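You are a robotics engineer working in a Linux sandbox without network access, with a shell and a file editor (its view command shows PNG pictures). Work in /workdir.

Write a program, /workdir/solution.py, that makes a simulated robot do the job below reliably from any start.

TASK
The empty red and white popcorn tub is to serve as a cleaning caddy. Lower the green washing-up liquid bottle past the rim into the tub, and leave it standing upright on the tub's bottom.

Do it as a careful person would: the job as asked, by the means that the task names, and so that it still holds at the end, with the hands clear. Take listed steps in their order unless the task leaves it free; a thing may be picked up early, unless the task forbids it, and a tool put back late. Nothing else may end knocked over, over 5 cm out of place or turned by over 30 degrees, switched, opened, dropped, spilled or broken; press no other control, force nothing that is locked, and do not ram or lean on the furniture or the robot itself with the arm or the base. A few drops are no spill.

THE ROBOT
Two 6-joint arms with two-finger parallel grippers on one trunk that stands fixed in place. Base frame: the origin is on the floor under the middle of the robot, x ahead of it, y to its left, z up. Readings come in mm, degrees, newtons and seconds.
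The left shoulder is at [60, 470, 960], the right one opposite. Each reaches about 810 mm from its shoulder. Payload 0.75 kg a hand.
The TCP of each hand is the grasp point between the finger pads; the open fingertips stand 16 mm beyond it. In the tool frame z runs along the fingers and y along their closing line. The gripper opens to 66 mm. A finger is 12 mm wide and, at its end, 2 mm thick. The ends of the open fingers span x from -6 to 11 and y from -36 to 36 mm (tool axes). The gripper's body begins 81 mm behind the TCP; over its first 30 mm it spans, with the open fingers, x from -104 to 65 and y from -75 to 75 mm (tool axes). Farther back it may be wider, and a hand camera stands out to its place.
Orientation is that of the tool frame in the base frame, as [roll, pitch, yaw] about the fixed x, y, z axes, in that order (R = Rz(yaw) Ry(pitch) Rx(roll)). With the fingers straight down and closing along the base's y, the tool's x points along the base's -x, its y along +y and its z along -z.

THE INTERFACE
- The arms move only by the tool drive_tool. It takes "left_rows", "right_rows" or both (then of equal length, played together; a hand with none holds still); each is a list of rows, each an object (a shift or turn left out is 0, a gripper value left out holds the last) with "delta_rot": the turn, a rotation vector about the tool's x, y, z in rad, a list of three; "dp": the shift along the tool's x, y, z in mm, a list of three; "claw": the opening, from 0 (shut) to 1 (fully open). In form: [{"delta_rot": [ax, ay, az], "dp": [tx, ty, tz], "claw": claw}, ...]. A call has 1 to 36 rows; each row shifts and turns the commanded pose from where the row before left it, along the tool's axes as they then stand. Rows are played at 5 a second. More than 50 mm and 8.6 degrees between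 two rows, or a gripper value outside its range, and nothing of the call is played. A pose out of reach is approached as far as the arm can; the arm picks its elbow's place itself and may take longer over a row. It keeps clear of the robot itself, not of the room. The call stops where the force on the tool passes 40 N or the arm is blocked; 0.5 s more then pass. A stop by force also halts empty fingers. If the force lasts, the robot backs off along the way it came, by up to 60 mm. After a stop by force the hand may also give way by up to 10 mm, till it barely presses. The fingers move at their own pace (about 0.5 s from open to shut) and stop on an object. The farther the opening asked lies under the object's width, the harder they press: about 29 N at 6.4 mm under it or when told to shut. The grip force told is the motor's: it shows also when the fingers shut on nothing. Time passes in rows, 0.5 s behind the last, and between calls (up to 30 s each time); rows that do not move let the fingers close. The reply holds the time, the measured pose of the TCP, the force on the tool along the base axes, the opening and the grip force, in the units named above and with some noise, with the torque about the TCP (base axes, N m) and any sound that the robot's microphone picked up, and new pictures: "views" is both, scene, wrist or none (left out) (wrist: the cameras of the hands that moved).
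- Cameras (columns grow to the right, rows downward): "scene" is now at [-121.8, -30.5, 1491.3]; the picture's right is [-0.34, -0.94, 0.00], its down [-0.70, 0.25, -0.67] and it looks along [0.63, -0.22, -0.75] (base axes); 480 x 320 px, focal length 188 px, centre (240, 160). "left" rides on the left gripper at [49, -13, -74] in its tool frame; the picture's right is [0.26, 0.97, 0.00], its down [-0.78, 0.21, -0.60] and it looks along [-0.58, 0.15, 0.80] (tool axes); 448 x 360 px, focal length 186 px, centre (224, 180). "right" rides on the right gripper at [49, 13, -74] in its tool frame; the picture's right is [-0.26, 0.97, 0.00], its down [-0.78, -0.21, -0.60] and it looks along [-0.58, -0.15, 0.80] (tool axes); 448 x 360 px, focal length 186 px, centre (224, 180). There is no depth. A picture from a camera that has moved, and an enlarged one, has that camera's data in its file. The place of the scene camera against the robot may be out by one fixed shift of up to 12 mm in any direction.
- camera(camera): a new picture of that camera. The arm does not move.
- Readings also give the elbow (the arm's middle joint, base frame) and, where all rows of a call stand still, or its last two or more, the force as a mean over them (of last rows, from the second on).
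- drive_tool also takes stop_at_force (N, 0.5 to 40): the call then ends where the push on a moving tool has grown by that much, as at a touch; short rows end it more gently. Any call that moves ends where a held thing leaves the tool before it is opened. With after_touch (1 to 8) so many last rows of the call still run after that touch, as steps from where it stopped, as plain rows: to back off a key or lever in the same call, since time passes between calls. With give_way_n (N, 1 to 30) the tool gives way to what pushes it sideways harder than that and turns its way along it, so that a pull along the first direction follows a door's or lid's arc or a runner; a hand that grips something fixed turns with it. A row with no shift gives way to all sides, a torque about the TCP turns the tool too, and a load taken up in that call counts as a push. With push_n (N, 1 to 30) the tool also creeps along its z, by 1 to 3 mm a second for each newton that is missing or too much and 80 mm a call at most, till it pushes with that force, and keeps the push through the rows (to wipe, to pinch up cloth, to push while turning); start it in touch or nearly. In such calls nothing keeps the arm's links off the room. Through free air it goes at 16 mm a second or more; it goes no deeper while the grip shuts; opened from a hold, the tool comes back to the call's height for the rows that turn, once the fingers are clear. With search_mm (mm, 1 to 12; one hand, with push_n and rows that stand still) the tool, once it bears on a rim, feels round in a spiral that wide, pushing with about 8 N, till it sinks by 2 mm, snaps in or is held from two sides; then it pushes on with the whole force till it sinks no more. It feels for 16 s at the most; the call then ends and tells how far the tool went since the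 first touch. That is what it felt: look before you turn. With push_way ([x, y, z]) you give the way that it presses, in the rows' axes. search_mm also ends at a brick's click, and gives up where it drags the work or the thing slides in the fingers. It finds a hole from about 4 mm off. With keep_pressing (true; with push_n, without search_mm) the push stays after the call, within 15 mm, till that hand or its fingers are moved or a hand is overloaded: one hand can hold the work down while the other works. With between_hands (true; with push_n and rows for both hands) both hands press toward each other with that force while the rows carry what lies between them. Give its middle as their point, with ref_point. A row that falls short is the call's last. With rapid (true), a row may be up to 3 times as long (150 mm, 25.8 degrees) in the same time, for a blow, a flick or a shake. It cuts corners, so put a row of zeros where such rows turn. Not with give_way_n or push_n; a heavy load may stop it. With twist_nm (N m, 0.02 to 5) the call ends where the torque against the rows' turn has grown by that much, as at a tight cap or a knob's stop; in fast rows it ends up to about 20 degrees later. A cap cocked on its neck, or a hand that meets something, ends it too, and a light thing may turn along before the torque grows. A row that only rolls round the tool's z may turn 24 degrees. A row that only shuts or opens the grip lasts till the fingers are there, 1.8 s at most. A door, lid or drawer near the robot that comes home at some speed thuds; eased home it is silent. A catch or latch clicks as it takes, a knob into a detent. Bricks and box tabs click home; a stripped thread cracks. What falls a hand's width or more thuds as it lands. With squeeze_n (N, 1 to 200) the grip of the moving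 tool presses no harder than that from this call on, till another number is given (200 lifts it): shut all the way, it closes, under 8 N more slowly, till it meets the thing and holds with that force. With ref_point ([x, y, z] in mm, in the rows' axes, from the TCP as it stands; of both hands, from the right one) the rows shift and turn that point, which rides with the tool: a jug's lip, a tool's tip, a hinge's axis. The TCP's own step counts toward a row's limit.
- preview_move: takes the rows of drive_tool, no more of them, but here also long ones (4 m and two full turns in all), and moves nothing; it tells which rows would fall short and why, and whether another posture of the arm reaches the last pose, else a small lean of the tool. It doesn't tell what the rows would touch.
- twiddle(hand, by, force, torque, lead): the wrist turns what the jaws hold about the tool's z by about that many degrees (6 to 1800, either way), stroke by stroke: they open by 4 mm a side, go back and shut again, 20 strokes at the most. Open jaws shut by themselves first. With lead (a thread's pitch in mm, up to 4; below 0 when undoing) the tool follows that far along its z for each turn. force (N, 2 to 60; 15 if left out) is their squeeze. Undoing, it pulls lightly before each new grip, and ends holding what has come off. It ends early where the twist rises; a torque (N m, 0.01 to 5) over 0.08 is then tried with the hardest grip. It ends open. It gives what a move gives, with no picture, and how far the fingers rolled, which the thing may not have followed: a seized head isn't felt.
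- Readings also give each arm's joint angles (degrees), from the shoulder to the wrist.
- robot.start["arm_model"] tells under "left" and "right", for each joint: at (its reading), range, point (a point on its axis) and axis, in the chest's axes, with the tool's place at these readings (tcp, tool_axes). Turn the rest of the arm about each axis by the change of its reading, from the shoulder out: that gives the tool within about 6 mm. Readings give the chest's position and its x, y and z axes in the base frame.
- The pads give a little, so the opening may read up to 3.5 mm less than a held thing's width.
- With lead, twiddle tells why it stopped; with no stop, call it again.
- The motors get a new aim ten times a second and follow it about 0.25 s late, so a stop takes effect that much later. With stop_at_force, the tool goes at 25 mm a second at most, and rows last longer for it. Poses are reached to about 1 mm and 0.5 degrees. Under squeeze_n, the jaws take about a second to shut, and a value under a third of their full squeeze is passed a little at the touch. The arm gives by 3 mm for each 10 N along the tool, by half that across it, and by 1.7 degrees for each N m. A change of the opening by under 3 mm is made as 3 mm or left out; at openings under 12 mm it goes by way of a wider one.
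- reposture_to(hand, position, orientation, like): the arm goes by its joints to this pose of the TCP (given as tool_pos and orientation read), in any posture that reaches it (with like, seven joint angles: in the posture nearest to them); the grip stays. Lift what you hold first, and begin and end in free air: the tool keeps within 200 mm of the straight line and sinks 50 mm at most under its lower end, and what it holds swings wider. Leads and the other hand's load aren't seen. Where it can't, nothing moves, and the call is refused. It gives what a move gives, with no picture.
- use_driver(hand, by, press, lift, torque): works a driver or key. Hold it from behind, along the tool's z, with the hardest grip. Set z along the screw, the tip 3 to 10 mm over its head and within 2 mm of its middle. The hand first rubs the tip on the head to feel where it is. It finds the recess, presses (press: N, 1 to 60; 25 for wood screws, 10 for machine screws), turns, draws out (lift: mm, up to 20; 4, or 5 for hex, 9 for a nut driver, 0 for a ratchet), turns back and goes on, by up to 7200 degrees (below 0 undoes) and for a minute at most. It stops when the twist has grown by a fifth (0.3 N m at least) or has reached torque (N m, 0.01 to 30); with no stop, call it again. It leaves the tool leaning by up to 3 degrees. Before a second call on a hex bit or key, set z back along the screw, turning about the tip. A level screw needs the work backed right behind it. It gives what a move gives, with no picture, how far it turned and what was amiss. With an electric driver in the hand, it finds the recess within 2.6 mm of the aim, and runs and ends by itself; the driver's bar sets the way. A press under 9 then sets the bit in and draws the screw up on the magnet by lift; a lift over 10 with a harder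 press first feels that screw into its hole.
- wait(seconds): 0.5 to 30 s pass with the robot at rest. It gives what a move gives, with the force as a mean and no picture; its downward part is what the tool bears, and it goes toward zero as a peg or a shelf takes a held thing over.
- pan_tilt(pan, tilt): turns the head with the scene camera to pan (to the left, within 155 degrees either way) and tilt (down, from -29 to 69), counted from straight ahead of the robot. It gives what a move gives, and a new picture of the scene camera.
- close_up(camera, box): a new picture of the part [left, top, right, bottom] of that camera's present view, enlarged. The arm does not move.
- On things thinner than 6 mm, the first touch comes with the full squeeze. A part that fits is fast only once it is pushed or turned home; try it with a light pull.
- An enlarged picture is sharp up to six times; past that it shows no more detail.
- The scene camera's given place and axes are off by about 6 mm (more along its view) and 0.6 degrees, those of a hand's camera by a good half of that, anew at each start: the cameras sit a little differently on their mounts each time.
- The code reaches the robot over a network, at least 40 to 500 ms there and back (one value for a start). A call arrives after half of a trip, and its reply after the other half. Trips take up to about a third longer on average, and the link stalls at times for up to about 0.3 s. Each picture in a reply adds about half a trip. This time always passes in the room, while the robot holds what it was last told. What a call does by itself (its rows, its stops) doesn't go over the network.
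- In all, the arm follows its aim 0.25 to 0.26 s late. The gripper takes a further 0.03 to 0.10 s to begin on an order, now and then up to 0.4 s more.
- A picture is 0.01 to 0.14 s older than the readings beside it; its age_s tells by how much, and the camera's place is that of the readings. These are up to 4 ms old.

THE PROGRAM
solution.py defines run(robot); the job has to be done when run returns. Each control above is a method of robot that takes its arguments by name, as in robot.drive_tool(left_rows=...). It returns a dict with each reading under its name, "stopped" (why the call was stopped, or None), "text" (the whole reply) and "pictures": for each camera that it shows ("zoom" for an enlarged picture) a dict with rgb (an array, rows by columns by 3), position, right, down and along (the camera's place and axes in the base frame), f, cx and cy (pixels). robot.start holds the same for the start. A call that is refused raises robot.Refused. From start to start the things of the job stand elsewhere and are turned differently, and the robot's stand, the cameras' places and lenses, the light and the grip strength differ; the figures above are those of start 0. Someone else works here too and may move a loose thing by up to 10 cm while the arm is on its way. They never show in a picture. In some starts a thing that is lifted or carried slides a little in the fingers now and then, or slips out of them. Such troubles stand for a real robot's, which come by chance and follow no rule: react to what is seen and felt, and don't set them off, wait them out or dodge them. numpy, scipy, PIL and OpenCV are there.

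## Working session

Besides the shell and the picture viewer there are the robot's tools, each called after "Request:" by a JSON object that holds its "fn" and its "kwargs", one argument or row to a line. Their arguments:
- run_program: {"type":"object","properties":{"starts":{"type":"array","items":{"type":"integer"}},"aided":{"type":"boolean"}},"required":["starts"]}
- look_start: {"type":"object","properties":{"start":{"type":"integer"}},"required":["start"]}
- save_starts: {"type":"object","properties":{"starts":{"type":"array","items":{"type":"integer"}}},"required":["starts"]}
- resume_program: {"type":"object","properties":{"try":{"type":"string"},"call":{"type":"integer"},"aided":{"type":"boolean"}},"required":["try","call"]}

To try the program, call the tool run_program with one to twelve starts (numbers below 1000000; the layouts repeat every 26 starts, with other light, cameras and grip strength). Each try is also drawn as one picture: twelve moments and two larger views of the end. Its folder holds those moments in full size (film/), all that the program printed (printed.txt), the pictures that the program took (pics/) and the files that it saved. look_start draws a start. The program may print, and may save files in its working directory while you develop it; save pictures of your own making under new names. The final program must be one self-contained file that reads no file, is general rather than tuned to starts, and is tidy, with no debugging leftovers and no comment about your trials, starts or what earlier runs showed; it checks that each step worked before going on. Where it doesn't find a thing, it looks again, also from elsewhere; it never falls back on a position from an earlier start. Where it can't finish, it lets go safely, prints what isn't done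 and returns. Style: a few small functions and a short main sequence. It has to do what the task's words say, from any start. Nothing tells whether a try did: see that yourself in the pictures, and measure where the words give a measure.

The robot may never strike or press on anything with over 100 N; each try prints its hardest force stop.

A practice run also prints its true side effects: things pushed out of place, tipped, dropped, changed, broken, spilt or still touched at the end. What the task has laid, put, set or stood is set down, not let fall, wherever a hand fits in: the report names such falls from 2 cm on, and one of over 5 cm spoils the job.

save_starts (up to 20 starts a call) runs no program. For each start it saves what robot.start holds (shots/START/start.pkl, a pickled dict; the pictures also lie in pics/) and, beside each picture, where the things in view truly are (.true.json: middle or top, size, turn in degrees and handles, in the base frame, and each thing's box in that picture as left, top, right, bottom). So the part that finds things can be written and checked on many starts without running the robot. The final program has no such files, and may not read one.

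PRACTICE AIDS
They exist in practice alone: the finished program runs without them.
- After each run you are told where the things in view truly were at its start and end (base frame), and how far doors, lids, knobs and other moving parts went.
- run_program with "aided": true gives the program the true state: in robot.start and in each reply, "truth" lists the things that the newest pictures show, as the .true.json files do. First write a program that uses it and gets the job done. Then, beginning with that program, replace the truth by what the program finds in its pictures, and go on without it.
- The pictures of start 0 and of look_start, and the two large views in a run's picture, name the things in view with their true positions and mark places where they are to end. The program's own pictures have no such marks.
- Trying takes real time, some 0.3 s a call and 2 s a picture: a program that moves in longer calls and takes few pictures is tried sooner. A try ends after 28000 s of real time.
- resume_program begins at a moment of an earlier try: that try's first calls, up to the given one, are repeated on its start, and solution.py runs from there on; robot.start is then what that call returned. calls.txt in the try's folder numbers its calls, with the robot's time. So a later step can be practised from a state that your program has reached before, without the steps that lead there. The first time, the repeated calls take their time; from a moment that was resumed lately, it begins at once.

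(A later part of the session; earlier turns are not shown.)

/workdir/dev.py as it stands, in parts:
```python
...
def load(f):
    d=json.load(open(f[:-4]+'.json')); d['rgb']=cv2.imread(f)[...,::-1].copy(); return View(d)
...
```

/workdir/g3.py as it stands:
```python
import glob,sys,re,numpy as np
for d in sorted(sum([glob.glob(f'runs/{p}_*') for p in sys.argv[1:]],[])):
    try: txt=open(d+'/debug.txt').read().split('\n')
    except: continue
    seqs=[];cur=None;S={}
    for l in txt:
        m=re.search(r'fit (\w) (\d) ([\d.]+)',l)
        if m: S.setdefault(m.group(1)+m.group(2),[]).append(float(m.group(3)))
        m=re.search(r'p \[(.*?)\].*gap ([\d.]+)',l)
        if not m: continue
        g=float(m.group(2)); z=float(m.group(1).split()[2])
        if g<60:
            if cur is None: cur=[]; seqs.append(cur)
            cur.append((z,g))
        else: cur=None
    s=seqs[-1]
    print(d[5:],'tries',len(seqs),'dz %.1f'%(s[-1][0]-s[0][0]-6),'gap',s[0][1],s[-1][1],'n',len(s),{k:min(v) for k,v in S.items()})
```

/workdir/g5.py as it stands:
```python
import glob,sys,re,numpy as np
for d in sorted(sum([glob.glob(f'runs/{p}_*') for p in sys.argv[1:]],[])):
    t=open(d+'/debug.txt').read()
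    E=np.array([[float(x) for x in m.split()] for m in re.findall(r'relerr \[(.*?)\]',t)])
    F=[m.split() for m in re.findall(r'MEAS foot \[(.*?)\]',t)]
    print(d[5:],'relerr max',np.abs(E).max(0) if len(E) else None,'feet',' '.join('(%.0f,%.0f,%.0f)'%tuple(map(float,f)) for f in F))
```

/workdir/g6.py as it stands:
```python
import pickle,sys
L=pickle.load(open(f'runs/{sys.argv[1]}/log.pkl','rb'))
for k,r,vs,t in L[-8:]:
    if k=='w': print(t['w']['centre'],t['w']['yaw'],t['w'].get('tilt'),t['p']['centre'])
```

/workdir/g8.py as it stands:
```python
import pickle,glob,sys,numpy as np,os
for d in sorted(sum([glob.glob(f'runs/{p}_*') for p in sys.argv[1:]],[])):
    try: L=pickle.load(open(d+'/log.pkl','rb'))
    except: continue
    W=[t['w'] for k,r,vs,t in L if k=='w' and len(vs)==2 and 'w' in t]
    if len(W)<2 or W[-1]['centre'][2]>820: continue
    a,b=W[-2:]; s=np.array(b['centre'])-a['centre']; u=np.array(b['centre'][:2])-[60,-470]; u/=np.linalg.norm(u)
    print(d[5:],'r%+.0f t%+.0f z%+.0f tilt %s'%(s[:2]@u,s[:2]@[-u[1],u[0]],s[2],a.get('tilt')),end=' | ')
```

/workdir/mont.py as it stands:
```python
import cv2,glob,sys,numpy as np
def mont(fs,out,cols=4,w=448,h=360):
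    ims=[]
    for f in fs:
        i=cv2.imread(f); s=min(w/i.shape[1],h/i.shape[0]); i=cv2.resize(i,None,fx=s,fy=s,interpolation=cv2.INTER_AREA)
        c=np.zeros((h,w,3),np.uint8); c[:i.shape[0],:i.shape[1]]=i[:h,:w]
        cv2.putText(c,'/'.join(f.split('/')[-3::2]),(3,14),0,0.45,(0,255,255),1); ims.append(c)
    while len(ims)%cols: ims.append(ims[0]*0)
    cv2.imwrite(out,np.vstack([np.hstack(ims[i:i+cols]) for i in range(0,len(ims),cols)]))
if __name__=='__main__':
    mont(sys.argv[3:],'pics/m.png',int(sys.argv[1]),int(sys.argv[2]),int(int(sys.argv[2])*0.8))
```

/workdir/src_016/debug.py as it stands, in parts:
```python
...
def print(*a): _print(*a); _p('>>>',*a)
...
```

Request:
{"fn": "run_program", "kwargs": {
  "starts": [130,131,132,133,136,137,140,142],
  "aided": true
}}

```text
start 130: the program ran to its end; ended at 63 s after 52 calls; force stops 0; side effects: none; picture: runs/023_start130/film.png
truly, at the start (base frame, mm): washing-up liquid middle [446.0, -256.0, 809.0], turned -139.0 degrees; lamp pull chain middle [518.0, 135.0, 954.0], slid to -0.0 (shut 0.0, open 20.0); maraca middle [484.0, -564.0, 999.0], turned -81.0 degrees; table lamp middle [522.0, 153.0, 935.0], turned -90.0 degrees; table lamp shade middle [522.0, 170.0, 1117.0], turned to -0.0 degrees (shut 0.0, open 360.0); popcorn tub middle [505.0, -72.0, 765.0], turned -175.0 degrees; maraca middle [562.0, -667.0, 999.0], turned -88.0 degrees; ceramic cactus ornament middle [485.0, -521.0, 710.0], turned -90.0 degrees; top chest drawer middle [472.0, -12.0, 563.0], slid to 0.0 (shut 0.0, open 190.0); potted cactus middle [632.0, -692.0, 1034.0], turned -90.0 degrees; tall glass middle [462.0, -660.0, 750.0], turned -90.0 degrees
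truly, at the end (base frame, mm): washing-up liquid middle [506.0, -70.0, 815.0], turned -129.0 degrees; maraca middle [484.0, -564.0, 999.0], turned -81.0 degrees; table lamp shade middle [522.0, 170.0, 1117.0], turned to -0.0 degrees (shut 0.0, open 360.0); table lamp middle [522.0, 153.0, 935.0], turned -90.0 degrees; maraca middle [562.0, -667.0, 999.0], turned -88.0 degrees; ceramic cactus ornament middle [485.0, -521.0, 710.0], turned -90.0 degrees; colouring book middle [532.0, -557.0, 1288.0], turned -90.0 degrees; colouring book cover middle [532.0, -557.0, 1293.0], turned to -0.0 degrees (shut 0.0, open 175.0); popcorn tub middle [505.0, -72.0, 765.0], turned -175.0 degrees
truly, parts that move: lamp pull chain slides from 0 (shut) to 20 (open) mm: -0 at the start, -0 to -0 on the way, -0 at the end; table lamp shade turns from 0 (shut) to 360 (open) degrees: -0 at the start, -0 to -0 on the way, -0 at the end; top chest drawer slides from 0 (shut) to 190 (open) mm: 0 at the start, 0 to 0 on the way, 0 at the end; colouring book cover turns from 0 (shut) to 175 (open) degrees: -0 at the start, -0 to -0 on the way, -0 at the end
Done: the bottle stands upright in the tub.

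start 131: the program ran to its end; ended at 51 s after 48 calls; force stops 0; side effects: none; picture: runs/023_start131/film.png
truly, at the start (base frame, mm): washing-up liquid middle [506.0, -257.0, 809.0], turned -83.0 degrees; lamp pull chain middle [568.0, 135.0, 954.0], slid to -0.0 (shut 0.0, open 20.0); maraca middle [534.0, -564.0, 999.0], turned -81.0 degrees; popcorn tub middle [519.0, -71.0, 765.0], turned 72.0 degrees; table lamp middle [572.0, 153.0, 935.0], turned -90.0 degrees; table lamp shade middle [572.0, 169.0, 1117.0], turned to -0.0 degrees (shut 0.0, open 360.0); ceramic cactus ornament middle [535.0, -521.0, 710.0], turned -90.0 degrees; maraca middle [612.0, -667.0, 999.0], turned -88.0 degrees; top chest drawer middle [522.0, -12.0, 563.0], slid to 0.0 (shut 0.0, open 190.0); tall glass middle [512.0, -660.0, 750.0], turned -90.0 degrees
truly, at the end (base frame, mm): washing-up liquid middle [519.0, -70.0, 816.0], turned -68.0 degrees; maraca middle [534.0, -564.0, 999.0], turned -81.0 degrees; table lamp shade middle [572.0, 169.0, 1117.0], turned to -0.0 degrees (shut 0.0, open 360.0); table lamp middle [572.0, 153.0, 935.0], turned -90.0 degrees; maraca middle [612.0, -667.0, 999.0], turned -88.0 degrees; ceramic cactus ornament middle [535.0, -521.0, 710.0], turned -90.0 degrees
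truly, parts that move: lamp pull chain slides from 0 (shut) to 20 (open) mm: -0 at the start, -0 to -0 on the way, -0 at the end; table lamp shade turns from 0 (shut) to 360 (open) degrees: -0 at the start, -0 to -0 on the way, -0 at the end; top chest drawer slides from 0 (shut) to 190 (open) mm: 0 at the start, 0 to 0 on the way, 0 at the end; colouring book cover turns from 0 (shut) to 175 (open) degrees: -0 at the start, -0 to -0 on the way, -0 at the end
Done: the bottle stands upright in the tub.

start 132: the program ran to its end; ended at 56 s after 52 calls; force stops 0; side effects: none; picture: runs/023_start132/film.png
truly, at the start (base frame, mm): washing-up liquid middle [552.0, -138.0, 809.0], turned 172.0 degrees; lamp pull chain middle [618.0, 235.0, 954.0], slid to -0.0 (shut 0.0, open 20.0); table lamp shade middle [622.0, 269.0, 1117.0], turned to -0.0 degrees (shut 0.0, open 360.0); maraca middle [584.0, -464.0, 999.0], turned -81.0 degrees; popcorn tub middle [550.0, 34.0, 765.0], turned -97.0 degrees; table lamp middle [622.0, 253.0, 935.0], turned -90.0 degrees; ceramic cactus ornament middle [585.0, -421.0, 710.0], turned -90.0 degrees; maraca middle [662.0, -567.0, 999.0], turned -88.0 degrees
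truly, at the end (base frame, mm): washing-up liquid middle [544.0, 39.0, 816.0], turned 179.0 degrees; maraca middle [584.0, -464.0, 999.0], turned -81.0 degrees; lamp pull chain middle [618.0, 235.0, 954.0], slid to -0.0 (shut 0.0, open 20.0); table lamp shade middle [622.0, 269.0, 1117.0], turned to -0.0 degrees (shut 0.0, open 360.0); table lamp middle [622.0, 253.0, 935.0], turned -90.0 degrees; maraca middle [662.0, -567.0, 999.0], turned -88.0 degrees; popcorn tub middle [550.0, 34.0, 765.0], turned -97.0 degrees; ceramic cactus ornament middle [585.0, -421.0, 710.0], turned -90.0 degrees; drinking straw middle [571.0, -561.0, 763.0], turned -90.0 degrees
truly, parts that move: lamp pull chain slides from 0 (shut) to 20 (open) mm: -0 at the start, -0 to -0 on the way, -0 at the end; table lamp shade turns from 0 (shut) to 360 (open) degrees: -0 at the start, -0 to -0 on the way, -0 at the end; colouring book cover turns from 0 (shut) to 175 (open) degrees: -0 at the start, -0 to -0 on the way, -0 at the end; top chest drawer slides from 0 (shut) to 190 (open) mm: 0 at the start, 0 to 0 on the way, 0 at the end
Done: the bottle stands upright in the tub.

start 133: the program ran to its end; ended at 70 s after 53 calls; force stops 0; side effects: none; picture: runs/023_start133/film.png
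truly, at the start (base frame, mm): washing-up liquid middle [568.0, -143.0, 809.0], turned -85.0 degrees; lamp pull chain middle [568.0, 235.0, 954.0], slid to -0.0 (shut 0.0, open 20.0); table lamp shade middle [572.0, 269.0, 1117.0], turned to -0.0 degrees (shut 0.0, open 360.0); table lamp middle [572.0, 253.0, 935.0], turned -90.0 degrees; popcorn tub middle [528.0, 50.0, 765.0], turned 5.0 degrees; maraca middle [534.0, -464.0, 999.0], turned -81.0 degrees; top chest drawer middle [522.0, 88.0, 563.0], slid to 0.0 (shut 0.0, open 190.0)
truly, at the end (base frame, mm): washing-up liquid middle [530.0, 48.0, 815.0], turned -70.0 degrees; maraca middle [534.0, -464.0, 999.0], turned -81.0 degrees; table lamp shade middle [572.0, 269.0, 1117.0], turned to -0.0 degrees (shut 0.0, open 360.0); table lamp middle [572.0, 253.0, 935.0], turned -90.0 degrees; maraca middle [612.0, -567.0, 999.0], turned -88.0 degrees; popcorn tub middle [528.0, 50.0, 765.0], turned 5.0 degrees; colouring book middle [582.0, -457.0, 1288.0], turned -90.0 degrees; ceramic cactus ornament middle [535.0, -421.0, 710.0], turned -90.0 degrees; drinking straw middle [521.0, -561.0, 763.0], turned -90.0 degrees; colouring book cover middle [582.0, -457.0, 1293.0], turned to -0.0 degrees (shut 0.0, open 175.0); tall glass middle [512.0, -560.0, 750.0], turned -90.0 degrees
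truly, parts that move: lamp pull chain slides from 0 (shut) to 20 (open) mm: -0 at the start, -0 to -0 on the way, -0 at the end; table lamp shade turns from 0 (shut) to 360 (open) degrees: -0 at the start, -0 to -0 on the way, -0 at the end; top chest drawer slides from 0 (shut) to 190 (open) mm: 0 at the start, 0 to 0 on the way, 0 at the end; colouring book cover turns from 0 (shut) to 175 (open) degrees: -0 at the start, -0 to -0 on the way, -0 at the end
Done: the bottle stands upright in the tub.

start 136: the program ran to its end; ended at 54 s after 48 calls; force stops 0; side effects: none; picture: runs/023_start136/film.png
truly, at the start (base frame, mm): washing-up liquid middle [551.0, -204.0, 809.0], turned 177.0 degrees; maraca middle [584.0, -514.0, 999.0], turned -81.0 degrees; lamp pull chain middle [618.0, 185.0, 954.0], slid to -0.0 (shut 0.0, open 20.0); table lamp shade middle [622.0, 220.0, 1117.0], turned to -0.0 degrees (shut 0.0, open 360.0); popcorn tub middle [563.0, 2.0, 765.0], turned -88.0 degrees; ceramic cactus ornament middle [585.0, -471.0, 710.0], turned -90.0 degrees; table lamp middle [622.0, 203.0, 935.0], turned -90.0 degrees; drinking straw middle [571.0, -611.0, 763.0], turned -90.0 degrees; tall glass middle [562.0, -610.0, 750.0], turned -90.0 degrees; colouring book middle [632.0, -507.0, 1288.0], turned -90.0 degrees; colouring book cover middle [632.0, -507.0, 1293.0], turned to -0.0 degrees (shut 0.0, open 175.0); potted cactus middle [732.0, -642.0, 1034.0], turned -90.0 degrees
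truly, at the end (base frame, mm): washing-up liquid middle [559.0, 4.0, 816.0], turned -168.0 degrees; maraca middle [584.0, -514.0, 999.0], turned -81.0 degrees; lamp pull chain middle [618.0, 185.0, 954.0], slid to -0.0 (shut 0.0, open 20.0); table lamp shade middle [622.0, 220.0, 1117.0], turned to -0.0 degrees (shut 0.0, open 360.0); table lamp middle [622.0, 203.0, 935.0], turned -90.0 degrees; popcorn tub middle [563.0, 2.0, 765.0], turned -88.0 degrees; maraca middle [662.0, -617.0, 999.0], turned -88.0 degrees
truly, parts that move: lamp pull chain slides from 0 (shut) to 20 (open) mm: -0 at the start, -0 to -0 on the way, -0 at the end; table lamp shade turns from 0 (shut) to 360 (open) degrees: -0 at the start, -0 to -0 on the way, -0 at the end; colouring book cover turns from 0 (shut) to 175 (open) degrees: -0 at the start, -0 to -0 on the way, -0 at the end; top chest drawer slides from 0 (shut) to 190 (open) mm: 0 at the start, 0 to 0 on the way, 0 at the end
Done: the bottle stands upright in the tub.

start 137: the program ran to its end; ended at 58 s after 52 calls; force stops 0; side effects: none; picture: runs/023_start137/film.png
truly, at the start (base frame, mm): washing-up liquid middle [419.0, -141.0, 809.0], turned -2.0 degrees; popcorn tub top [467.0, 19.0, 703.0], turned 4.0 degrees; maraca middle [443.0, -508.0, 995.0], turned -130.0 degrees; lamp pull chain middle [518.0, 185.0, 954.0], slid to -0.0 (shut 0.0, open 20.0); maraca middle [562.0, -617.0, 999.0], turned -88.0 degrees; table lamp shade middle [522.0, 219.0, 1117.0], turned to -0.0 degrees (shut 0.0, open 360.0); popcorn tub middle [467.0, 19.0, 765.0], turned 4.0 degrees; ceramic cactus ornament middle [485.0, -471.0, 710.0], turned -90.0 degrees; table lamp middle [522.0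, 203.0, 935.0], turned -90.0 degrees; drinking straw middle [471.0, -611.0, 763.0], turned -90.0 degrees; tall glass middle [462.0, -610.0, 750.0], turned -90.0 degrees; picture frame middle [597.0, -605.0, 740.0], turned -114.0 degrees; top chest drawer middle [472.0, 38.0, 563.0], slid to 0.0 (shut 0.0, open 190.0)
truly, at the end (base frame, mm): washing-up liquid middle [468.0, 21.0, 815.0], turned 5.0 degrees; maraca middle [443.0, -508.0, 995.0], turned -130.0 degrees; lamp pull chain middle [518.0, 185.0, 954.0], slid to -0.0 (shut 0.0, open 20.0); table lamp shade middle [522.0, 219.0, 1117.0], turned to -0.0 degrees (shut 0.0, open 360.0); table lamp middle [522.0, 203.0, 935.0], turned -90.0 degrees; maraca middle [562.0, -617.0, 999.0], turned -88.0 degrees; popcorn tub middle [467.0, 19.0, 765.0], turned 4.0 degrees; colouring book middle [532.0, -507.0, 1288.0], turned -90.0 degrees; ceramic cactus ornament middle [485.0, -471.0, 710.0], turned -90.0 degrees; colouring book cover middle [532.0, -507.0, 1293.0], turned to -0.0 degrees (shut 0.0, open 175.0); tall glass middle [462.0, -610.0, 750.0], turned -90.0 degrees
truly, parts that move: lamp pull chain slides from 0 (shut) to 20 (open) mm: -0 at the start, -0 to -0 on the way, -0 at the end; table lamp shade turns from 0 (shut) to 360 (open) degrees: -0 at the start, -0 to -0 on the way, -0 at the end; top chest drawer slides from 0 (shut) to 190 (open) mm: 0 at the start, 0 to 0 on the way, 0 at the end; colouring book cover turns from 0 (shut) to 175 (open) degrees: -0 at the start, -0 to -0 on the way, -0 at the end
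Done: the bottle stands upright in the tub.

start 140: the program ran to its end; ended at 78 s after 74 calls; force stops 0; side effects: none; picture: runs/023_start140/film.png
truly, at the start (base frame, mm): washing-up liquid middle [552.0, -190.0, 809.0], turned -26.0 degrees; maraca middle [534.0, -514.0, 999.0], turned -81.0 degrees; lamp pull chain middle [568.0, 185.0, 954.0], slid to -0.0 (shut 0.0, open 20.0); table lamp shade middle [572.0, 219.0, 1117.0], turned to -0.0 degrees (shut 0.0, open 360.0); ceramic cactus ornament middle [535.0, -471.0, 710.0], turned -90.0 degrees; table lamp middle [572.0, 203.0, 935.0], turned -90.0 degrees; popcorn tub middle [520.0, 6.0, 765.0], turned 172.0 degrees; tall glass middle [512.0, -610.0, 750.0], turned -90.0 degrees; colouring book middle [582.0, -507.0, 1288.0], turned -90.0 degrees; colouring book cover middle [582.0, -507.0, 1293.0], turned to -0.0 degrees (shut 0.0, open 175.0); potted cactus middle [682.0, -642.0, 1034.0], turned -90.0 degrees; picture frame middle [647.0, -605.0, 740.0], turned -114.0 degrees
truly, at the end (base frame, mm): washing-up liquid middle [514.0, 13.0, 815.0], turned -14.0 degrees; maraca middle [534.0, -514.0, 999.0], turned -81.0 degrees; lamp pull chain middle [568.0, 185.0, 954.0], slid to -0.0 (shut 0.0, open 20.0); table lamp shade middle [572.0, 219.0, 1117.0], turned to -0.0 degrees (shut 0.0, open 360.0); table lamp middle [572.0, 203.0, 935.0], turned -90.0 degrees; maraca middle [612.0, -617.0, 999.0], turned -88.0 degrees; popcorn tub middle [520.0, 6.0, 765.0], turned 172.0 degrees; colouring book middle [582.0, -507.0, 1288.0], turned -90.0 degrees; colouring book cover middle [582.0, -507.0, 1293.0], turned to -0.0 degrees (shut 0.0, open 175.0); ceramic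 cactus ornament middle [535.0, -471.0, 710.0], turned -90.0 degrees
truly, parts that move: lamp pull chain slides from 0 (shut) to 20 (open) mm: -0 at the start, -0 to -0 on the way, -0 at the end; table lamp shade turns from 0 (shut) to 360 (open) degrees: -0 at the start, -0 to -0 on the way, -0 at the end; colouring book cover turns from 0 (shut) to 175 (open) degrees: -0 at the start, -0 to -0 on the way, -0 at the end; top chest drawer slides from 0 (shut) to 190 (open) mm: 0 at the start, 0 to 0 on the way, 0 at the end
Setback: the bottle slipped out of the fingers.
Done: the bottle stands upright in the tub.

start 142: the program ran to its end; ended at 54 s after 50 calls; force stops 0; side effects: none; picture: runs/023_start142/film.png
truly, at the start (base frame, mm): washing-up liquid middle [578.0, -175.0, 810.0], turned -106.0 degrees; lamp pull chain middle [568.0, 235.0, 954.0], slid to -0.0 (shut 0.0, open 20.0); table lamp shade middle [572.0, 269.0, 1117.0], turned to -0.0 degrees (shut 0.0, open 360.0); table lamp middle [572.0, 253.0, 935.0], turned -90.0 degrees; popcorn tub middle [540.0, 10.0, 765.0], turned 4.0 degrees; tall glass middle [512.0, -560.0, 750.0], turned -90.0 degrees; maraca middle [612.0, -567.0, 999.0], turned -88.0 degrees; maraca middle [534.0, -464.0, 999.0], turned -81.0 degrees; potted cactus middle [682.0, -592.0, 1034.0], turned -90.0 degrees
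truly, at the end (base frame, mm): washing-up liquid middle [538.0, 14.0, 816.0], turned -91.0 degrees; maraca middle [534.0, -464.0, 999.0], turned -81.0 degrees; table lamp shade middle [572.0, 269.0, 1117.0], turned to -0.0 degrees (shut 0.0, open 360.0); table lamp middle [572.0, 253.0, 935.0], turned -90.0 degrees; maraca middle [612.0, -567.0, 999.0], turned -88.0 degrees; colouring book middle [582.0, -457.0, 1288.0], turned -90.0 degrees; colouring book cover middle [582.0, -457.0, 1293.0], turned to -0.0 degrees (shut 0.0, open 175.0); ceramic cactus ornament middle [535.0, -421.0, 710.0], turned -90.0 degrees; drinking straw middle [521.0, -561.0, 763.0], turned -90.0 degrees; popcorn tub middle [540.0, 10.0, 765.0], turned 4.0 degrees; tall glass middle [512.0, -560.0, 750.0], turned -90.0 degrees
truly, parts that move: lamp pull chain slides from 0 (shut) to 20 (open) mm: -0 at the start, -0 to -0 on the way, -0 at the end; table lamp shade turns from 0 (shut) to 360 (open) degrees: -0 at the start, -0 to -0 on the way, -0 at the end; colouring book cover turns from 0 (shut) to 175 (open) degrees: -0 at the start, -0 to -0 on the way, -0 at the end; top chest drawer slides from 0 (shut) to 190 (open) mm: 0 at the start, 0 to 0 on the way, 0 at the end; picture book cover turns from 0 (shut) to 175 (open) degrees: -0 at the start, -0 to -0 on the way, -0 at the end
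Done: the bottle stands upright in the tub.
```

```bash
cd /workdir && python3 g3.py 023; python3 g5.py 023 | cut -c1-50; python3 g8.py 023; echo; head -3 runs/023_start137/debug.txt | cut -c1-130; python3 - <<'E'
import glob,json,numpy as np
P=[]
for f in sorted(glob.glob('/workdir/runs/0[12]*/pics/000_right.json')):
    P.append((f.split('/')[3],np.round(json.load(open(f))['position']).astype(int).tolist()))
print([p for p in P if '137' in p[0] or 'start7' in p[0][-6:] or '85' in p[0]])
A=np.array([p[1] for p in P]); print(A.min(0),A.max(0))
E
python3 mont.py 2 640 runs/023_start137/pics/000_scene.png runs/023_start137/pics/000_right.png
```

```text
023_start130 tries 1 dz -0.5 gap 29.4 29.4 n 9 {'p1': 0.71, 'w1': 0.77, 'w2': 0.68}
023_start131 tries 1 dz -0.3 gap 29.6 29.6 n 9 {'p1': 0.65, 'w1': 0.83, 'w2': 0.7}
023_start132 tries 1 dz 6.9 gap 26.9 26.9 n 9 {'p1': 0.71, 'w1': 0.62, 'w2': 0.58}
023_start133 tries 1 dz 2.8 gap 30.0 30.0 n 9 {'p1': 0.59, 'w1': 0.84, 'w2': 0.82}
023_start136 tries 1 dz 1.5 gap 30.2 30.2 n 9 {'p1': 0.66, 'w1': 0.68, 'w2': 0.69}
023_start137 tries 1 dz -0.9 gap 27.6 27.6 n 9 {'p1': 0.64, 'w1': 0.64, 'w2': 0.64}
023_start140 tries 2 dz 2.2 gap 30.0 30.0 n 9 {'p1': 0.69, 'w1': 0.71, 'w2': 0.72}
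023_start142 tries 1 dz -0.3 gap 28.1 28.0 n 9 {'p1': 0.53, 'w1': 0.82, 'w2': 0.74}
023_start130 relerr max [4.9 1.6 1.7] feet (-0,-30
023_start131 relerr max [2.8 0.5 0.9] feet (-15,-2
023_start132 relerr max [7.4 4.4 3.7] feet (-40,-5
023_start133 relerr max [3.  2.2 0.8] feet (-24,-5
023_start136 relerr max [3.4 3.1 2.3] feet (-20,-4
023_start137 relerr max [7.8 2.4 2.2] feet (21,-38
023_start140 relerr max [4.7 4.1 1.5] feet (-23,-1
023_start142 relerr max [1.8 2.3 1.5] feet (-36,-3
023_start130 r+0 t-4 z-1 tilt 2 | 023_start131 r-0 t+1 z+0 tilt 0 | 023_start132 r-1 t+5 z-6 tilt 3 | 023_start133 r+1 t-1 z-5 tilt 1 | 023_start136 r+1 t-1 z+0 tilt 1 | 023_start137 r-2 t-2 z-1 tilt 1 | 023_start140 r+0 t+0 z-1 tilt 0 | 023_start142 r+0 t+3 z+0 tilt 1 | 
  #2 t4 n7 p [ 283.8 -338.5 1018.5] j [-17.9   0.   81.7] F [12.4  5.7  3.6] gap 66.0 0.1 
  #3 t4 n1 p [ 278.9 -340.5 1020.8] j [-18.9   0.   82.3] F [13.2  6.5  4.2] gap 66.0 0.2 
   fit p 1 0.74 [478.6  11.  776.8] tilt 2.2 | err [11.6 -8.  11.8] tilt 0
[('011_start7', [347, -225, 1074]), ('016_start7', [347, -225, 1074]), ('018_start85', [317, -189, 1057]), ('023_start137', [426, -328, 1023])]
[ 230 -748 1018] [ 426 -142 1124]
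```

View /workdir/pics/m.png

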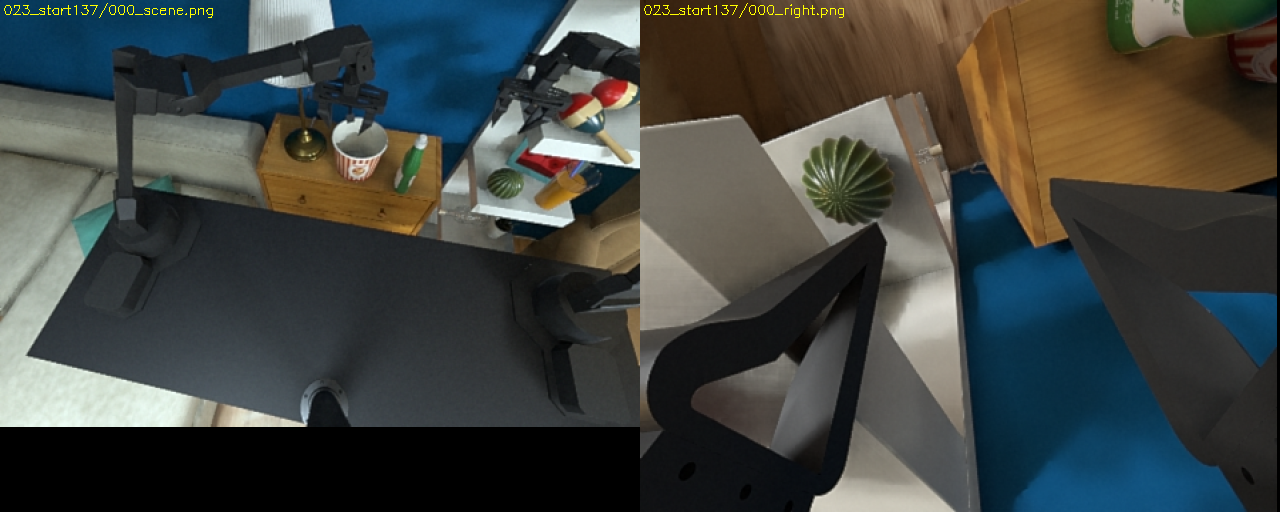

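```bash
cd /workdir && for r in 023_start132 023_start133 018_start84 023_start136; do grep -E "MEAS|#" runs/$r/debug.txt | grep -B2 -A1 "force on the tool changed" | cut -c1-125; python3 g6.py $r | tail -3; echo; done; grep -h "force on the tool changed" runs/01[6789]*/debug.txt runs/023*/debug.txt | sed -E 's/.* n([0-9]+) .*row ([0-9]+).*/\2\/\1/' | tr '\n' ' '
```

```text
  #42 t44 n4 p [560.6  27.7 930.4] j [ 44.6   0.1 -14.1] F [ 2.7 -0.8 -0.2] gap 26.9 33.4 
   MEAS foot [ 3.7 -4.1 21.9] relerr [ 2.8 -4.  -1.2] tilt 1.9 2
  #45 t46 n18 p [560.3  27.6 919. ] j [ 45.6   0.2 -14.5] F [-6.  -8.4 -1.3] gap 26.9 33.2 stopped in row 5 (right hand): the
   MEAS foot [ 2.3 -6.7 11. ] relerr [ 3.2 -4.4 -1.1] tilt 2.3 3
[549.0, 37.0, 833.0] -177.0 2 [550.0, 34.0, 765.0]
[548.0, 36.0, 822.0] -177.0 3 [550.0, 34.0, 765.0]
[544.0, 39.0, 816.0] 179.0 0 [550.0, 34.0, 765.0]

  #43 t55 n4 p [508.   60.3 920.9] j [ 43.7   0.9 -19.2] F [ 0.3 -0.8  1. ] gap 30.0 24.2 
   MEAS foot [ 4.6 -3.3 19.3] relerr [ 1.7 -0.5  0.3] tilt 0.6 1
  #46 t58 n17 p [507.2  60.6 911. ] j [ 44.7   1.3 -19.9] F [-5.3 -7.2 -0.7] gap 30.0 24.3 stopped in row 5 (right hand): the
   MEAS foot [ 3.5 -3.8 10. ] relerr [ 1.6 -0.4  0. ] tilt 0.8 1
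[530.0, 48.0, 829.0] -70.0 1 [528.0, 50.0, 765.0]
[529.0, 48.0, 820.0] -70.0 1 [528.0, 50.0, 765.0]
[530.0, 48.0, 815.0] -70.0 0 [528.0, 50.0, 765.0]

  #46 t51 n4 p [550.    3.6 921.4] j [ 41.6   0.  -21.5] F [3.  1.7 2.2] gap 29.9 32.8 
   MEAS foot [ 2.4 -2.2 21.5] relerr [ 2.6 -1.9 -1.6] tilt 1.5 0
  #49 t54 n18 p [549.8   3.4 909.1] j [ 42.9   0.1 -22.4] F [-4.3 -5.1 -1.2] gap 29.9 33.1 stopped in row 6 (right hand): the
   MEAS foot [ 2.7 -4.6  9.3] relerr [ 3.5 -2.1 -0.8] tilt 2.1 0
[561.0, 4.0, 833.0] -168.0 0 [563.0, 2.0, 765.0]
[560.0, 3.0, 820.0] -168.0 0 [563.0, 2.0, 765.0]
[559.0, 3.0, 815.0] -168.0 0 [563.0, 2.0, 765.0]

  #38 t41 n4 p [547.7   5.5 932.8] j [ 40.3  -0.7 -20.4] F [3.6 3.9 1.7] gap 30.2 26.4 
   MEAS foot [ 0.4 -1.5 23.5] relerr [ 1.8 -2.6 -0.5] tilt 1.7 1
  #41 t44 n19 p [547.8   5.3 914.9] j [ 42.3  -1.  -22.1] F [-2.3 -1.1 -0.9] gap 30.2 25.5 stopped in row 9 (right hand): the
   MEAS foot [ 1.6 -4.9  5.1] relerr [ 3.4 -3.1 -1. ] tilt 2.5 1
[559.0, 5.0, 834.0] -168.0 1 [563.0, 2.0, 765.0]
[558.0, 4.0, 816.0] -168.0 1 [563.0, 2.0, 765.0]
[559.0, 4.0, 816.0] -168.0 0 [563.0, 2.0, 765.0]

12/17 11/19 11/12 11/17 7/20 12/19 13/18 6/17 12/18 14/21 13/18 13/19 11/18 8/23 9/15 16/25 16/20 11/14 5/19 8/13 7/18 3/13 4/13 11/19 7/36 25/36 10/19 6/18 14/18 23/31 9/11 16/19 25/36 9/18 35/36 11/18 25/36 5/19 4/13 4/36 35/36 11/11 13/18 14/19 12/18 12/18 5/18 5/17 9/19 14/18 15/18 15/18 
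```

```bash
cd /workdir && cat build.sh && wc -l src/* && cat src/head.py src/rig.py src/job.py
```

```text
#!/bin/bash
cd /workdir
{ cat src/head.py; for f in vision things rig job "$@"; do echo; echo; cat src/$f.py; done; } > solution.py
python3 -c "import ast;ast.parse(open('/workdir/solution.py').read())" && wc -l solution.py
   19 src/collect.py
   46 src/debug.py
   11 src/exp.py
    8 src/head.py
   38 src/inject.py
  267 src/job.py
   84 src/rig.py
   61 src/things.py
  176 src/vision.py
  710 total
"""Stands the washing-up liquid bottle upright in the popcorn tub. Lengths in mm."""
from typing import NamedTuple

import cv2
import numpy as np
from scipy.spatial.transform import Rotation

UP = np.array([0.0, 0.0, 1.0])
SHOULDER = {"left": np.array([60.0, 470.0, 960.0]), "right": np.array([60.0, -470.0, 960.0])}


def about_z(angle):
    return Rotation.from_rotvec(angle * UP)


def polar(hand, point):
    """Bearing, distance and height of a point, counted from that arm's shoulder."""
    x, y, z = point - SHOULDER[hand]
    return np.array([np.arctan2(y, x), np.hypot(x, y), z])


def cartesian(hand, bearing, distance, height):
    return SHOULDER[hand] + [distance * np.cos(bearing), distance * np.sin(bearing), height]


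def reaching(hand, point, pitch, roll=0.0, back=0.0):
    """The tool pose that points away from the shoulder, pitch degrees downward, back mm short of a point."""
    bearing, distance, height = polar(hand, point)
    turn = about_z(bearing) * Rotation.from_euler("YZ", [90 + pitch, roll], degrees=True)
    return Pose(cartesian(hand, bearing, distance - back, height), turn)


class Rig:
    """The robot with its latest readings."""

    def __init__(self, robot):
        self.robot = robot
        self.readings = robot.start
        self.lenses = dict(robot.start["pictures"])  # each camera's latest whole picture
        self.landmarks = {}  # for a camera that holds still: where it saw a thing, and where that thing is
        self.attitude = np.zeros(2)  # the pitch and roll at which the right hand carries its load

    def tool(self, hand="right"):
        turn = Rotation.from_euler("xyz", self.readings[hand + "_orientation"], degrees=True)
        return Pose(np.array(self.readings[hand + "_tool_pos"], float), turn)

    def drive(self, hand, rows, **options):
        self.readings = self.robot.drive_tool(**{hand + "_rows": rows}, **options)
        return self.readings["stopped"]

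    def sweep(self, hand, goal, step, **options):
        """One call that swings the tool round the shoulder to a pose; returns why it stopped, if it did."""
        start = self.tool(hand)
        first, last = polar(hand, start.place), polar(hand, goal.place)
        lean = about_z(-first[0]) * start.turn
        change = (lean.inv() * about_z(-last[0]) * goal.turn).as_rotvec()
        length = max(np.linalg.norm(goal.place - start.place), 300 * np.linalg.norm(change))
        rows, before = [], start
        for share in np.linspace(0, 1, int(min(36, length // step + 1)) + 1)[1:]:
            where = first + share * (last - first)
            pose = Pose(cartesian(hand, *where), about_z(where[0]) * lean * Rotation.from_rotvec(share * change))
            rows.append({"dp": before.turn.inv().apply(pose.place - before.place).tolist(),
                         "delta_rot": (before.turn.inv() * pose.turn).as_rotvec().tolist()})
            before = pose
        return self.drive(hand, rows, **options)

    def move(self, hand, goal, within=8.0, step=20.0, tries=3):
        """Goes to a pose, making up for what the arm falls short."""
        for _ in range(tries):
            if self.sweep(hand, goal, step) or np.linalg.norm(self.tool(hand).place - goal.place) < within:
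                return

    def picture(self, camera):
        self.lenses[camera] = self.robot.camera(camera=camera)["pictures"][camera]
        self.landmarks.pop(camera, None)
        return View(self.lenses[camera])

    def turn_head(self, pan, tilt):
        self.readings = self.robot.pan_tilt(pan=pan, tilt=tilt)
        self.lenses["scene"] = self.readings["pictures"]["scene"]

    def close_up(self, camera, point, radius):
        """An enlarged view of a ball round a point, from a camera that has not moved since its last picture."""
        whole = View(self.lenses[camera])
        middle, depth = whole.project(point)
        half = whole.size / 2 * np.clip(2 * radius * whole.f / depth / whole.size[1], 1 / 6, 1)
        middle = np.clip(middle, half, whole.size - half)
        box = np.r_[middle - half, middle + half].round().astype(int).tolist()
        view = View(self.robot.close_up(camera=camera, box=box)["pictures"]["zoom"])
        if camera in self.landmarks:
            view.register(*self.landmarks[camera])
        return view
GAZES = ((-10, 45), (-30, 45), (10, 45), (-10, 30), (-10, 60))  # the head's pan and tilt
LOOKOUTS = ((300, 0, 62), (270, 90, 70))  # the left hand's distance, height and pitch from its shoulder
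REST = np.array([280.0, -340.0, 1020.0])  # where the right hand is clear of everything
PITCH = 12.0  # of the fingers on the collar: this keeps the hand above the rim
CARRY_HEIGHT = RIM_HEIGHT + 35
LIFTING_REACH = 625.0  # farther out, the shoulder can hold and lower the bottle but hardly raise it
COLLAR_GAP, NOZZLE_GAP = 21.0, 8.0  # the least openings with these parts between the fingers
FULL_GAP = 66.0
ATTEMPTS = 14


class Trouble(Exception):
    """A step did not work."""


def look_from_left(rig, bearing, lookout):
    distance, height, pitch = lookout
    rig.move("left", reaching("left", cartesian("left", bearing, distance, height), pitch), within=10, step=30)
    return rig.picture("left")


def clear_view(rig):
    """Draws both hands back and aside, out of the head's sight."""
    for hand, x, z in (("left", 250, 1000), ("right", REST[0], REST[2])):
        tool = rig.tool(hand)
        rig.move(hand, Pose(np.array([x, tool.place[1], z], float), tool.turn), within=20, step=30)
    rig.move("right", Pose(REST, rig.tool().turn), within=20, step=30)
    look_from_left(rig, np.radians(-45), LOOKOUTS[0])


def overviews(rig):
    """Views from the head in one direction after another, then from the left hand."""
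    for pan, tilt in GAZES:
        rig.turn_head(pan, tilt)
        head = View(rig.lenses["scene"])
        yield rig.close_up("scene", head.eye + 1000 * head.axes[2], 330)
    for lookout in LOOKOUTS:
        yield look_from_left(rig, np.radians(-50), lookout)


def find_tub(rig):
    for view in overviews(rig):
        tub = best_fit(TUB, tub_guesses(view), [view], (60, 60, 60, 1, 1, 0.01))
        if tub:
            return upright(tub.place)
    raise Trouble("the tub is not to be seen")


def find_bottle(rig, tub):
    for view in overviews(rig):
        bottle = best_fit(BOTTLE, bottle_guesses(view, tub.place[2]), [view], (30, 30, 4, 1, 1, 40), behind_wall(tub))
        if bottle:
            return bottle
    raise Trouble("no standing bottle is to be seen")


def watch_tub(rig, tub):
    """Points the head and the left hand's camera at the tub, and makes the two agree on its place."""
    x, y, z = tub.at(RIM_HEIGHT) - rig.lenses["scene"]["position"]
    rig.turn_head(*np.degrees([np.arctan2(y, x), np.arctan2(-z, np.hypot(x, y))]).tolist())
    for lookout in LOOKOUTS:
        look_from_left(rig, polar("left", tub.place)[0] - 0.05, lookout)
        front, side = rig.close_up("scene", tub.at(70), 130), rig.close_up("left", tub.at(120), 220)
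        known = best_fit(TUB, nearby(tub, 20), [front], (30, 30, 30, 0.3, 0.3, 0.01))
        seen = best_fit(TUB, nearby(tub, 20), [side], (30, 30, 30, 3, 3, 0.01))
        if known and seen:
            rig.landmarks["left"] = seen, upright(known.place)
            return upright(known.place)
    raise Trouble("the tub is not to be seen from two sides")


def measure(rig, tub, bottle):
    """The tub and the bottle over or in it, seen together from the head and the left hand."""
    # The wall hides a sunk bottle's foot, so while the fingers hold it, it is taken to keep its lean.
    steady = holds(rig) and bottle.place[2] < tub.at(RIM_HEIGHT - 20)[2]
    spread = (30, 30, 20, 0.7, 0.7, 1) if steady else (30, 30, 20, 5, 5, 10)
    for doubt in (20, 45, 30):
        middle = (tub.place + bottle.at(225)) / 2
        front = rig.close_up("scene", middle, 200 + doubt)
        now = best_fit(TUB, [tub], [front], (30, 30, 2, 0.3, 0.3, 0.01))
        if not now:
            tub = watch_tub(rig, find_tub(rig))
            continue
        if np.linalg.norm(now.place - tub.place) > 5:
            tub = upright(now.place)
        views = [front, rig.close_up("left", middle, 220 + doubt)]
        found = best_fit(BOTTLE, nearby(bottle, doubt), views, spread, behind_wall(tub))
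        if found:
            return tub, found
    raise Trouble("the bottle is not to be seen at the tub")


def lean(bottle):
    """How far the bottle leans away from the right shoulder, and to the left of that, in degrees."""
    return np.degrees(about_z(-polar("right", bottle.place)[0]).apply(bottle.turn.apply(UP))[:2])


def facing_collar(bottle, back, above, pitch):
    """The tool pose short of the collar and above it, with the fingers square to the bottle."""
    return reaching("right", bottle.at(COLLAR_HEIGHT) + above * UP, pitch, -lean(bottle)[1], back)


def approach(rig, bottle):
    """Brings the open fingers round the collar, steering by the hand's camera."""
    for stage, within in (((140, 75, 45), 30), ((70, 20, PITCH), 10), ((32, 0, PITCH), 6), ((0, 0, PITCH), 4)):
        for _ in range(4):
            rig.move("right", facing_collar(bottle, *stage), within=within * 0.7, step=25 if within >= 10 else 10)
            bottle = best_fit(BOTTLE, nearby(bottle, 20), [rig.picture("right")], (25, 25, 15, 3, 3, 10))
            if not bottle:
                raise Trouble("the bottle is no longer where it was seen")
            if np.linalg.norm(facing_collar(bottle, *stage).place - rig.tool().place) < within:
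                break
        else:
            raise Trouble("the hand does not come to the bottle's collar")
    return bottle


def holds(rig, width=NOZZLE_GAP):
    return width < rig.readings["right_finger_gap"] < 38


def grasp(rig, bottle):
    """Shuts the fingers on the collar; returns the bottle's pose as the arm's readings have it."""
    bottle = approach(rig, bottle)
    rig.drive("right", [{"claw": 0}])
    if not holds(rig, COLLAR_GAP):
        raise Trouble("the fingers did not close on the bottle's collar")
    rig.attitude = np.array([PITCH, -lean(bottle)[1]])
    return upright(bottle.at(COLLAR_HEIGHT) - COLLAR_HEIGHT * UP, bottle.turn.as_euler("zyx", degrees=True)[0])


def carry(rig, bottle, foot, straighten=False, tries=1):
    """Moves the held bottle so that its foot comes to a place; returns where it should now be."""
    tool = rig.tool()
    held = Pose(tool.turn.inv().apply(bottle.place - tool.place), tool.turn.inv() * bottle.turn)
    if straighten:
        rig.attitude = rig.attitude + lean(bottle) * [-1, 1]
    place = foot
    for _ in range(3):  # the tool's turn and its place depend on each other
        goal = reaching("right", place, *rig.attitude)
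        place = foot - goal.turn.apply(held.place)
    rig.move("right", goal, within=8, step=15, tries=tries)
    if not holds(rig):
        raise Trouble("the bottle slipped out of the fingers")
    tool = rig.tool()
    return Pose(tool.place + tool.turn.apply(held.place), tool.turn * held.turn)


def bring_over(rig, tub, bottle):
    """Lifts the bottle above the rim and swings it to the near side of the tub."""
    bearing, distance, level = polar("right", bottle.place)
    bottle = carry(rig, bottle, cartesian("right", bearing, min(distance, LIFTING_REACH), level + CARRY_HEIGHT), tries=3)
    if not holds(rig, COLLAR_GAP):
        raise Trouble("the bottle slid down in the fingers")
    height = polar("right", bottle.place)[2]
    if height < level + RIM_HEIGHT + 20:
        raise Trouble("the arm does not lift the bottle above the rim")
    bearing, distance, _ = polar("right", tub.place)
    return carry(rig, bottle, cartesian("right", bearing, min(distance - 25, LIFTING_REACH), height))


def lower(rig, tub, bottle):
    """Takes the bottle down to just above the tub's bottom, centring it on the way."""
    for _ in range(12):
        tub, bottle = measure(rig, tub, bottle)
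        offset = (bottle.place - tub.place) * [1, 1, 0]
        miss, height = np.linalg.norm(offset), bottle.place[2] - tub.place[2]
        if miss < 14 and height < 35:
            return tub, bottle
        bearing, distance, level = polar("right", tub.place)
        reach = polar("right", bottle.place)[1]
        if reach > max(LIFTING_REACH + 25, distance + 40) and height > RIM_HEIGHT:
            carry(rig, bottle, cartesian("right", bearing - 135 / reach, reach, level + height))
            raise Trouble("the bottle is beyond the tub and has to be set down beside it")
        if miss < 20:
            foot = tub.at(max(height - 55, 22))
        elif miss < 45:
            foot = tub.at(min(height, max(height - 55, RIM_HEIGHT + 20)))
        elif height > RIM_HEIGHT + 15:
            foot = tub.at(CARRY_HEIGHT) + 0.15 * offset
        else:
            foot = tub.at(CARRY_HEIGHT) + offset
        bottle = carry(rig, bottle, foot, straighten=bottle.tilt() > (2 if height > RIM_HEIGHT else 5))
    raise Trouble("the bottle does not come to the middle of the tub")


def touch_down(rig, drop):
    """Sinks till the bottle bears on something, about drop mm below; tells whether it did."""
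    return bool(rig.sweep("right", rig.tool().shifted(-(drop + 20) * UP), step=2, stop_at_force=8))


def set_down(rig, tub, bottle):
    """Sinks till the bottle is both felt and seen to stand on the tub's bottom."""
    for _ in range(3):
        before = rig.tool().place
        touched = touch_down(rig, bottle.place[2] - tub.at(TUB_FLOOR)[2])
        tub, bottle = measure(rig, tub, bottle.shifted(rig.tool().place - before))
        if touched and bottle.place[2] < tub.at(TUB_FLOOR + 9)[2]:
            return tub, bottle
    raise Trouble("the bottle does not come to rest on the tub's bottom")


def put_back(rig, origin):
    """Sets the bottle down where it was taken from or, if it is far out or below the rim, where it is."""
    level = origin.place[2]
    _, distance, height = polar("right", rig.tool().place)
    if distance < LIFTING_REACH + 20 and rig.tool().place[2] > level + RIM_HEIGHT:
        aside = cartesian("right", polar("right", origin.place)[0], distance, height)
        rig.sweep("right", reaching("right", aside, *rig.attitude), step=15)
        rig.move("right", origin.shifted(50 * UP), step=10)
    for _ in range(8):  # the arm's own friction can feel like a touch, so the height has to agree
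        if touch_down(rig, rig.tool().place[2] - level) and rig.tool().place[2] < level + 22:
            return


def withdraw(rig):
    """Opens the hand, slowly so that the bottle can settle, and takes it up and back to its resting place."""
    openings = np.linspace(min(rig.readings["right_finger_gap"] / FULL_GAP, 1), 1, 9)[1:]
    rig.drive("right", [{"claw": opening} for opening in openings.tolist()] + [{}])
    rig.move("right", reaching("right", rig.tool().place + 85 * UP, PITCH + 5, back=50), within=15, step=10)
    rig.move("right", reaching("right", REST, 60), within=25, step=30)


def transfer(rig, tub, bottle):
    """Takes the bottle and stands it in the tub; whatever happens, the hand ends empty and clear."""
    try:
        bottle = grasp(rig, bottle)
        origin = rig.tool()
        try:
            return set_down(rig, *lower(rig, tub, bring_over(rig, tub, bottle)))
        except Exception:
            if holds(rig):
                put_back(rig, origin)
            raise
    finally:
        withdraw(rig)


def stands_in(tub, bottle):
    offset = bottle.place - tub.at(TUB_FLOOR)
    return np.linalg.norm(offset[:2]) < 35 and abs(offset[2]) < 12 and bottle.tilt() < 6


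def attempt(rig):
    tub = find_tub(rig)
    bottle = find_bottle(rig, tub)
    tub = watch_tub(rig, tub)
    if np.linalg.norm((bottle.place - tub.place)[:2]) < RIM_RADIUS:
        tub, bottle = measure(rig, tub, bottle)
    if not stands_in(tub, bottle):
        tub, bottle = transfer(rig, tub, bottle)
    if not stands_in(*measure(rig, tub, bottle)):
        raise Trouble("the bottle does not stand upright on the tub's bottom")


def run(robot):
    rig = Rig(robot)
    clear_view(rig)
    for _ in range(ATTEMPTS):
        try:
            attempt(rig)
        except (Trouble, robot.Refused) as trouble:
            print(f"Setback: {trouble}.")
        else:
            print("Done: the bottle stands upright in the tub.")
            return
    print("Not done: the bottle has not been stood upright in the tub.")
```

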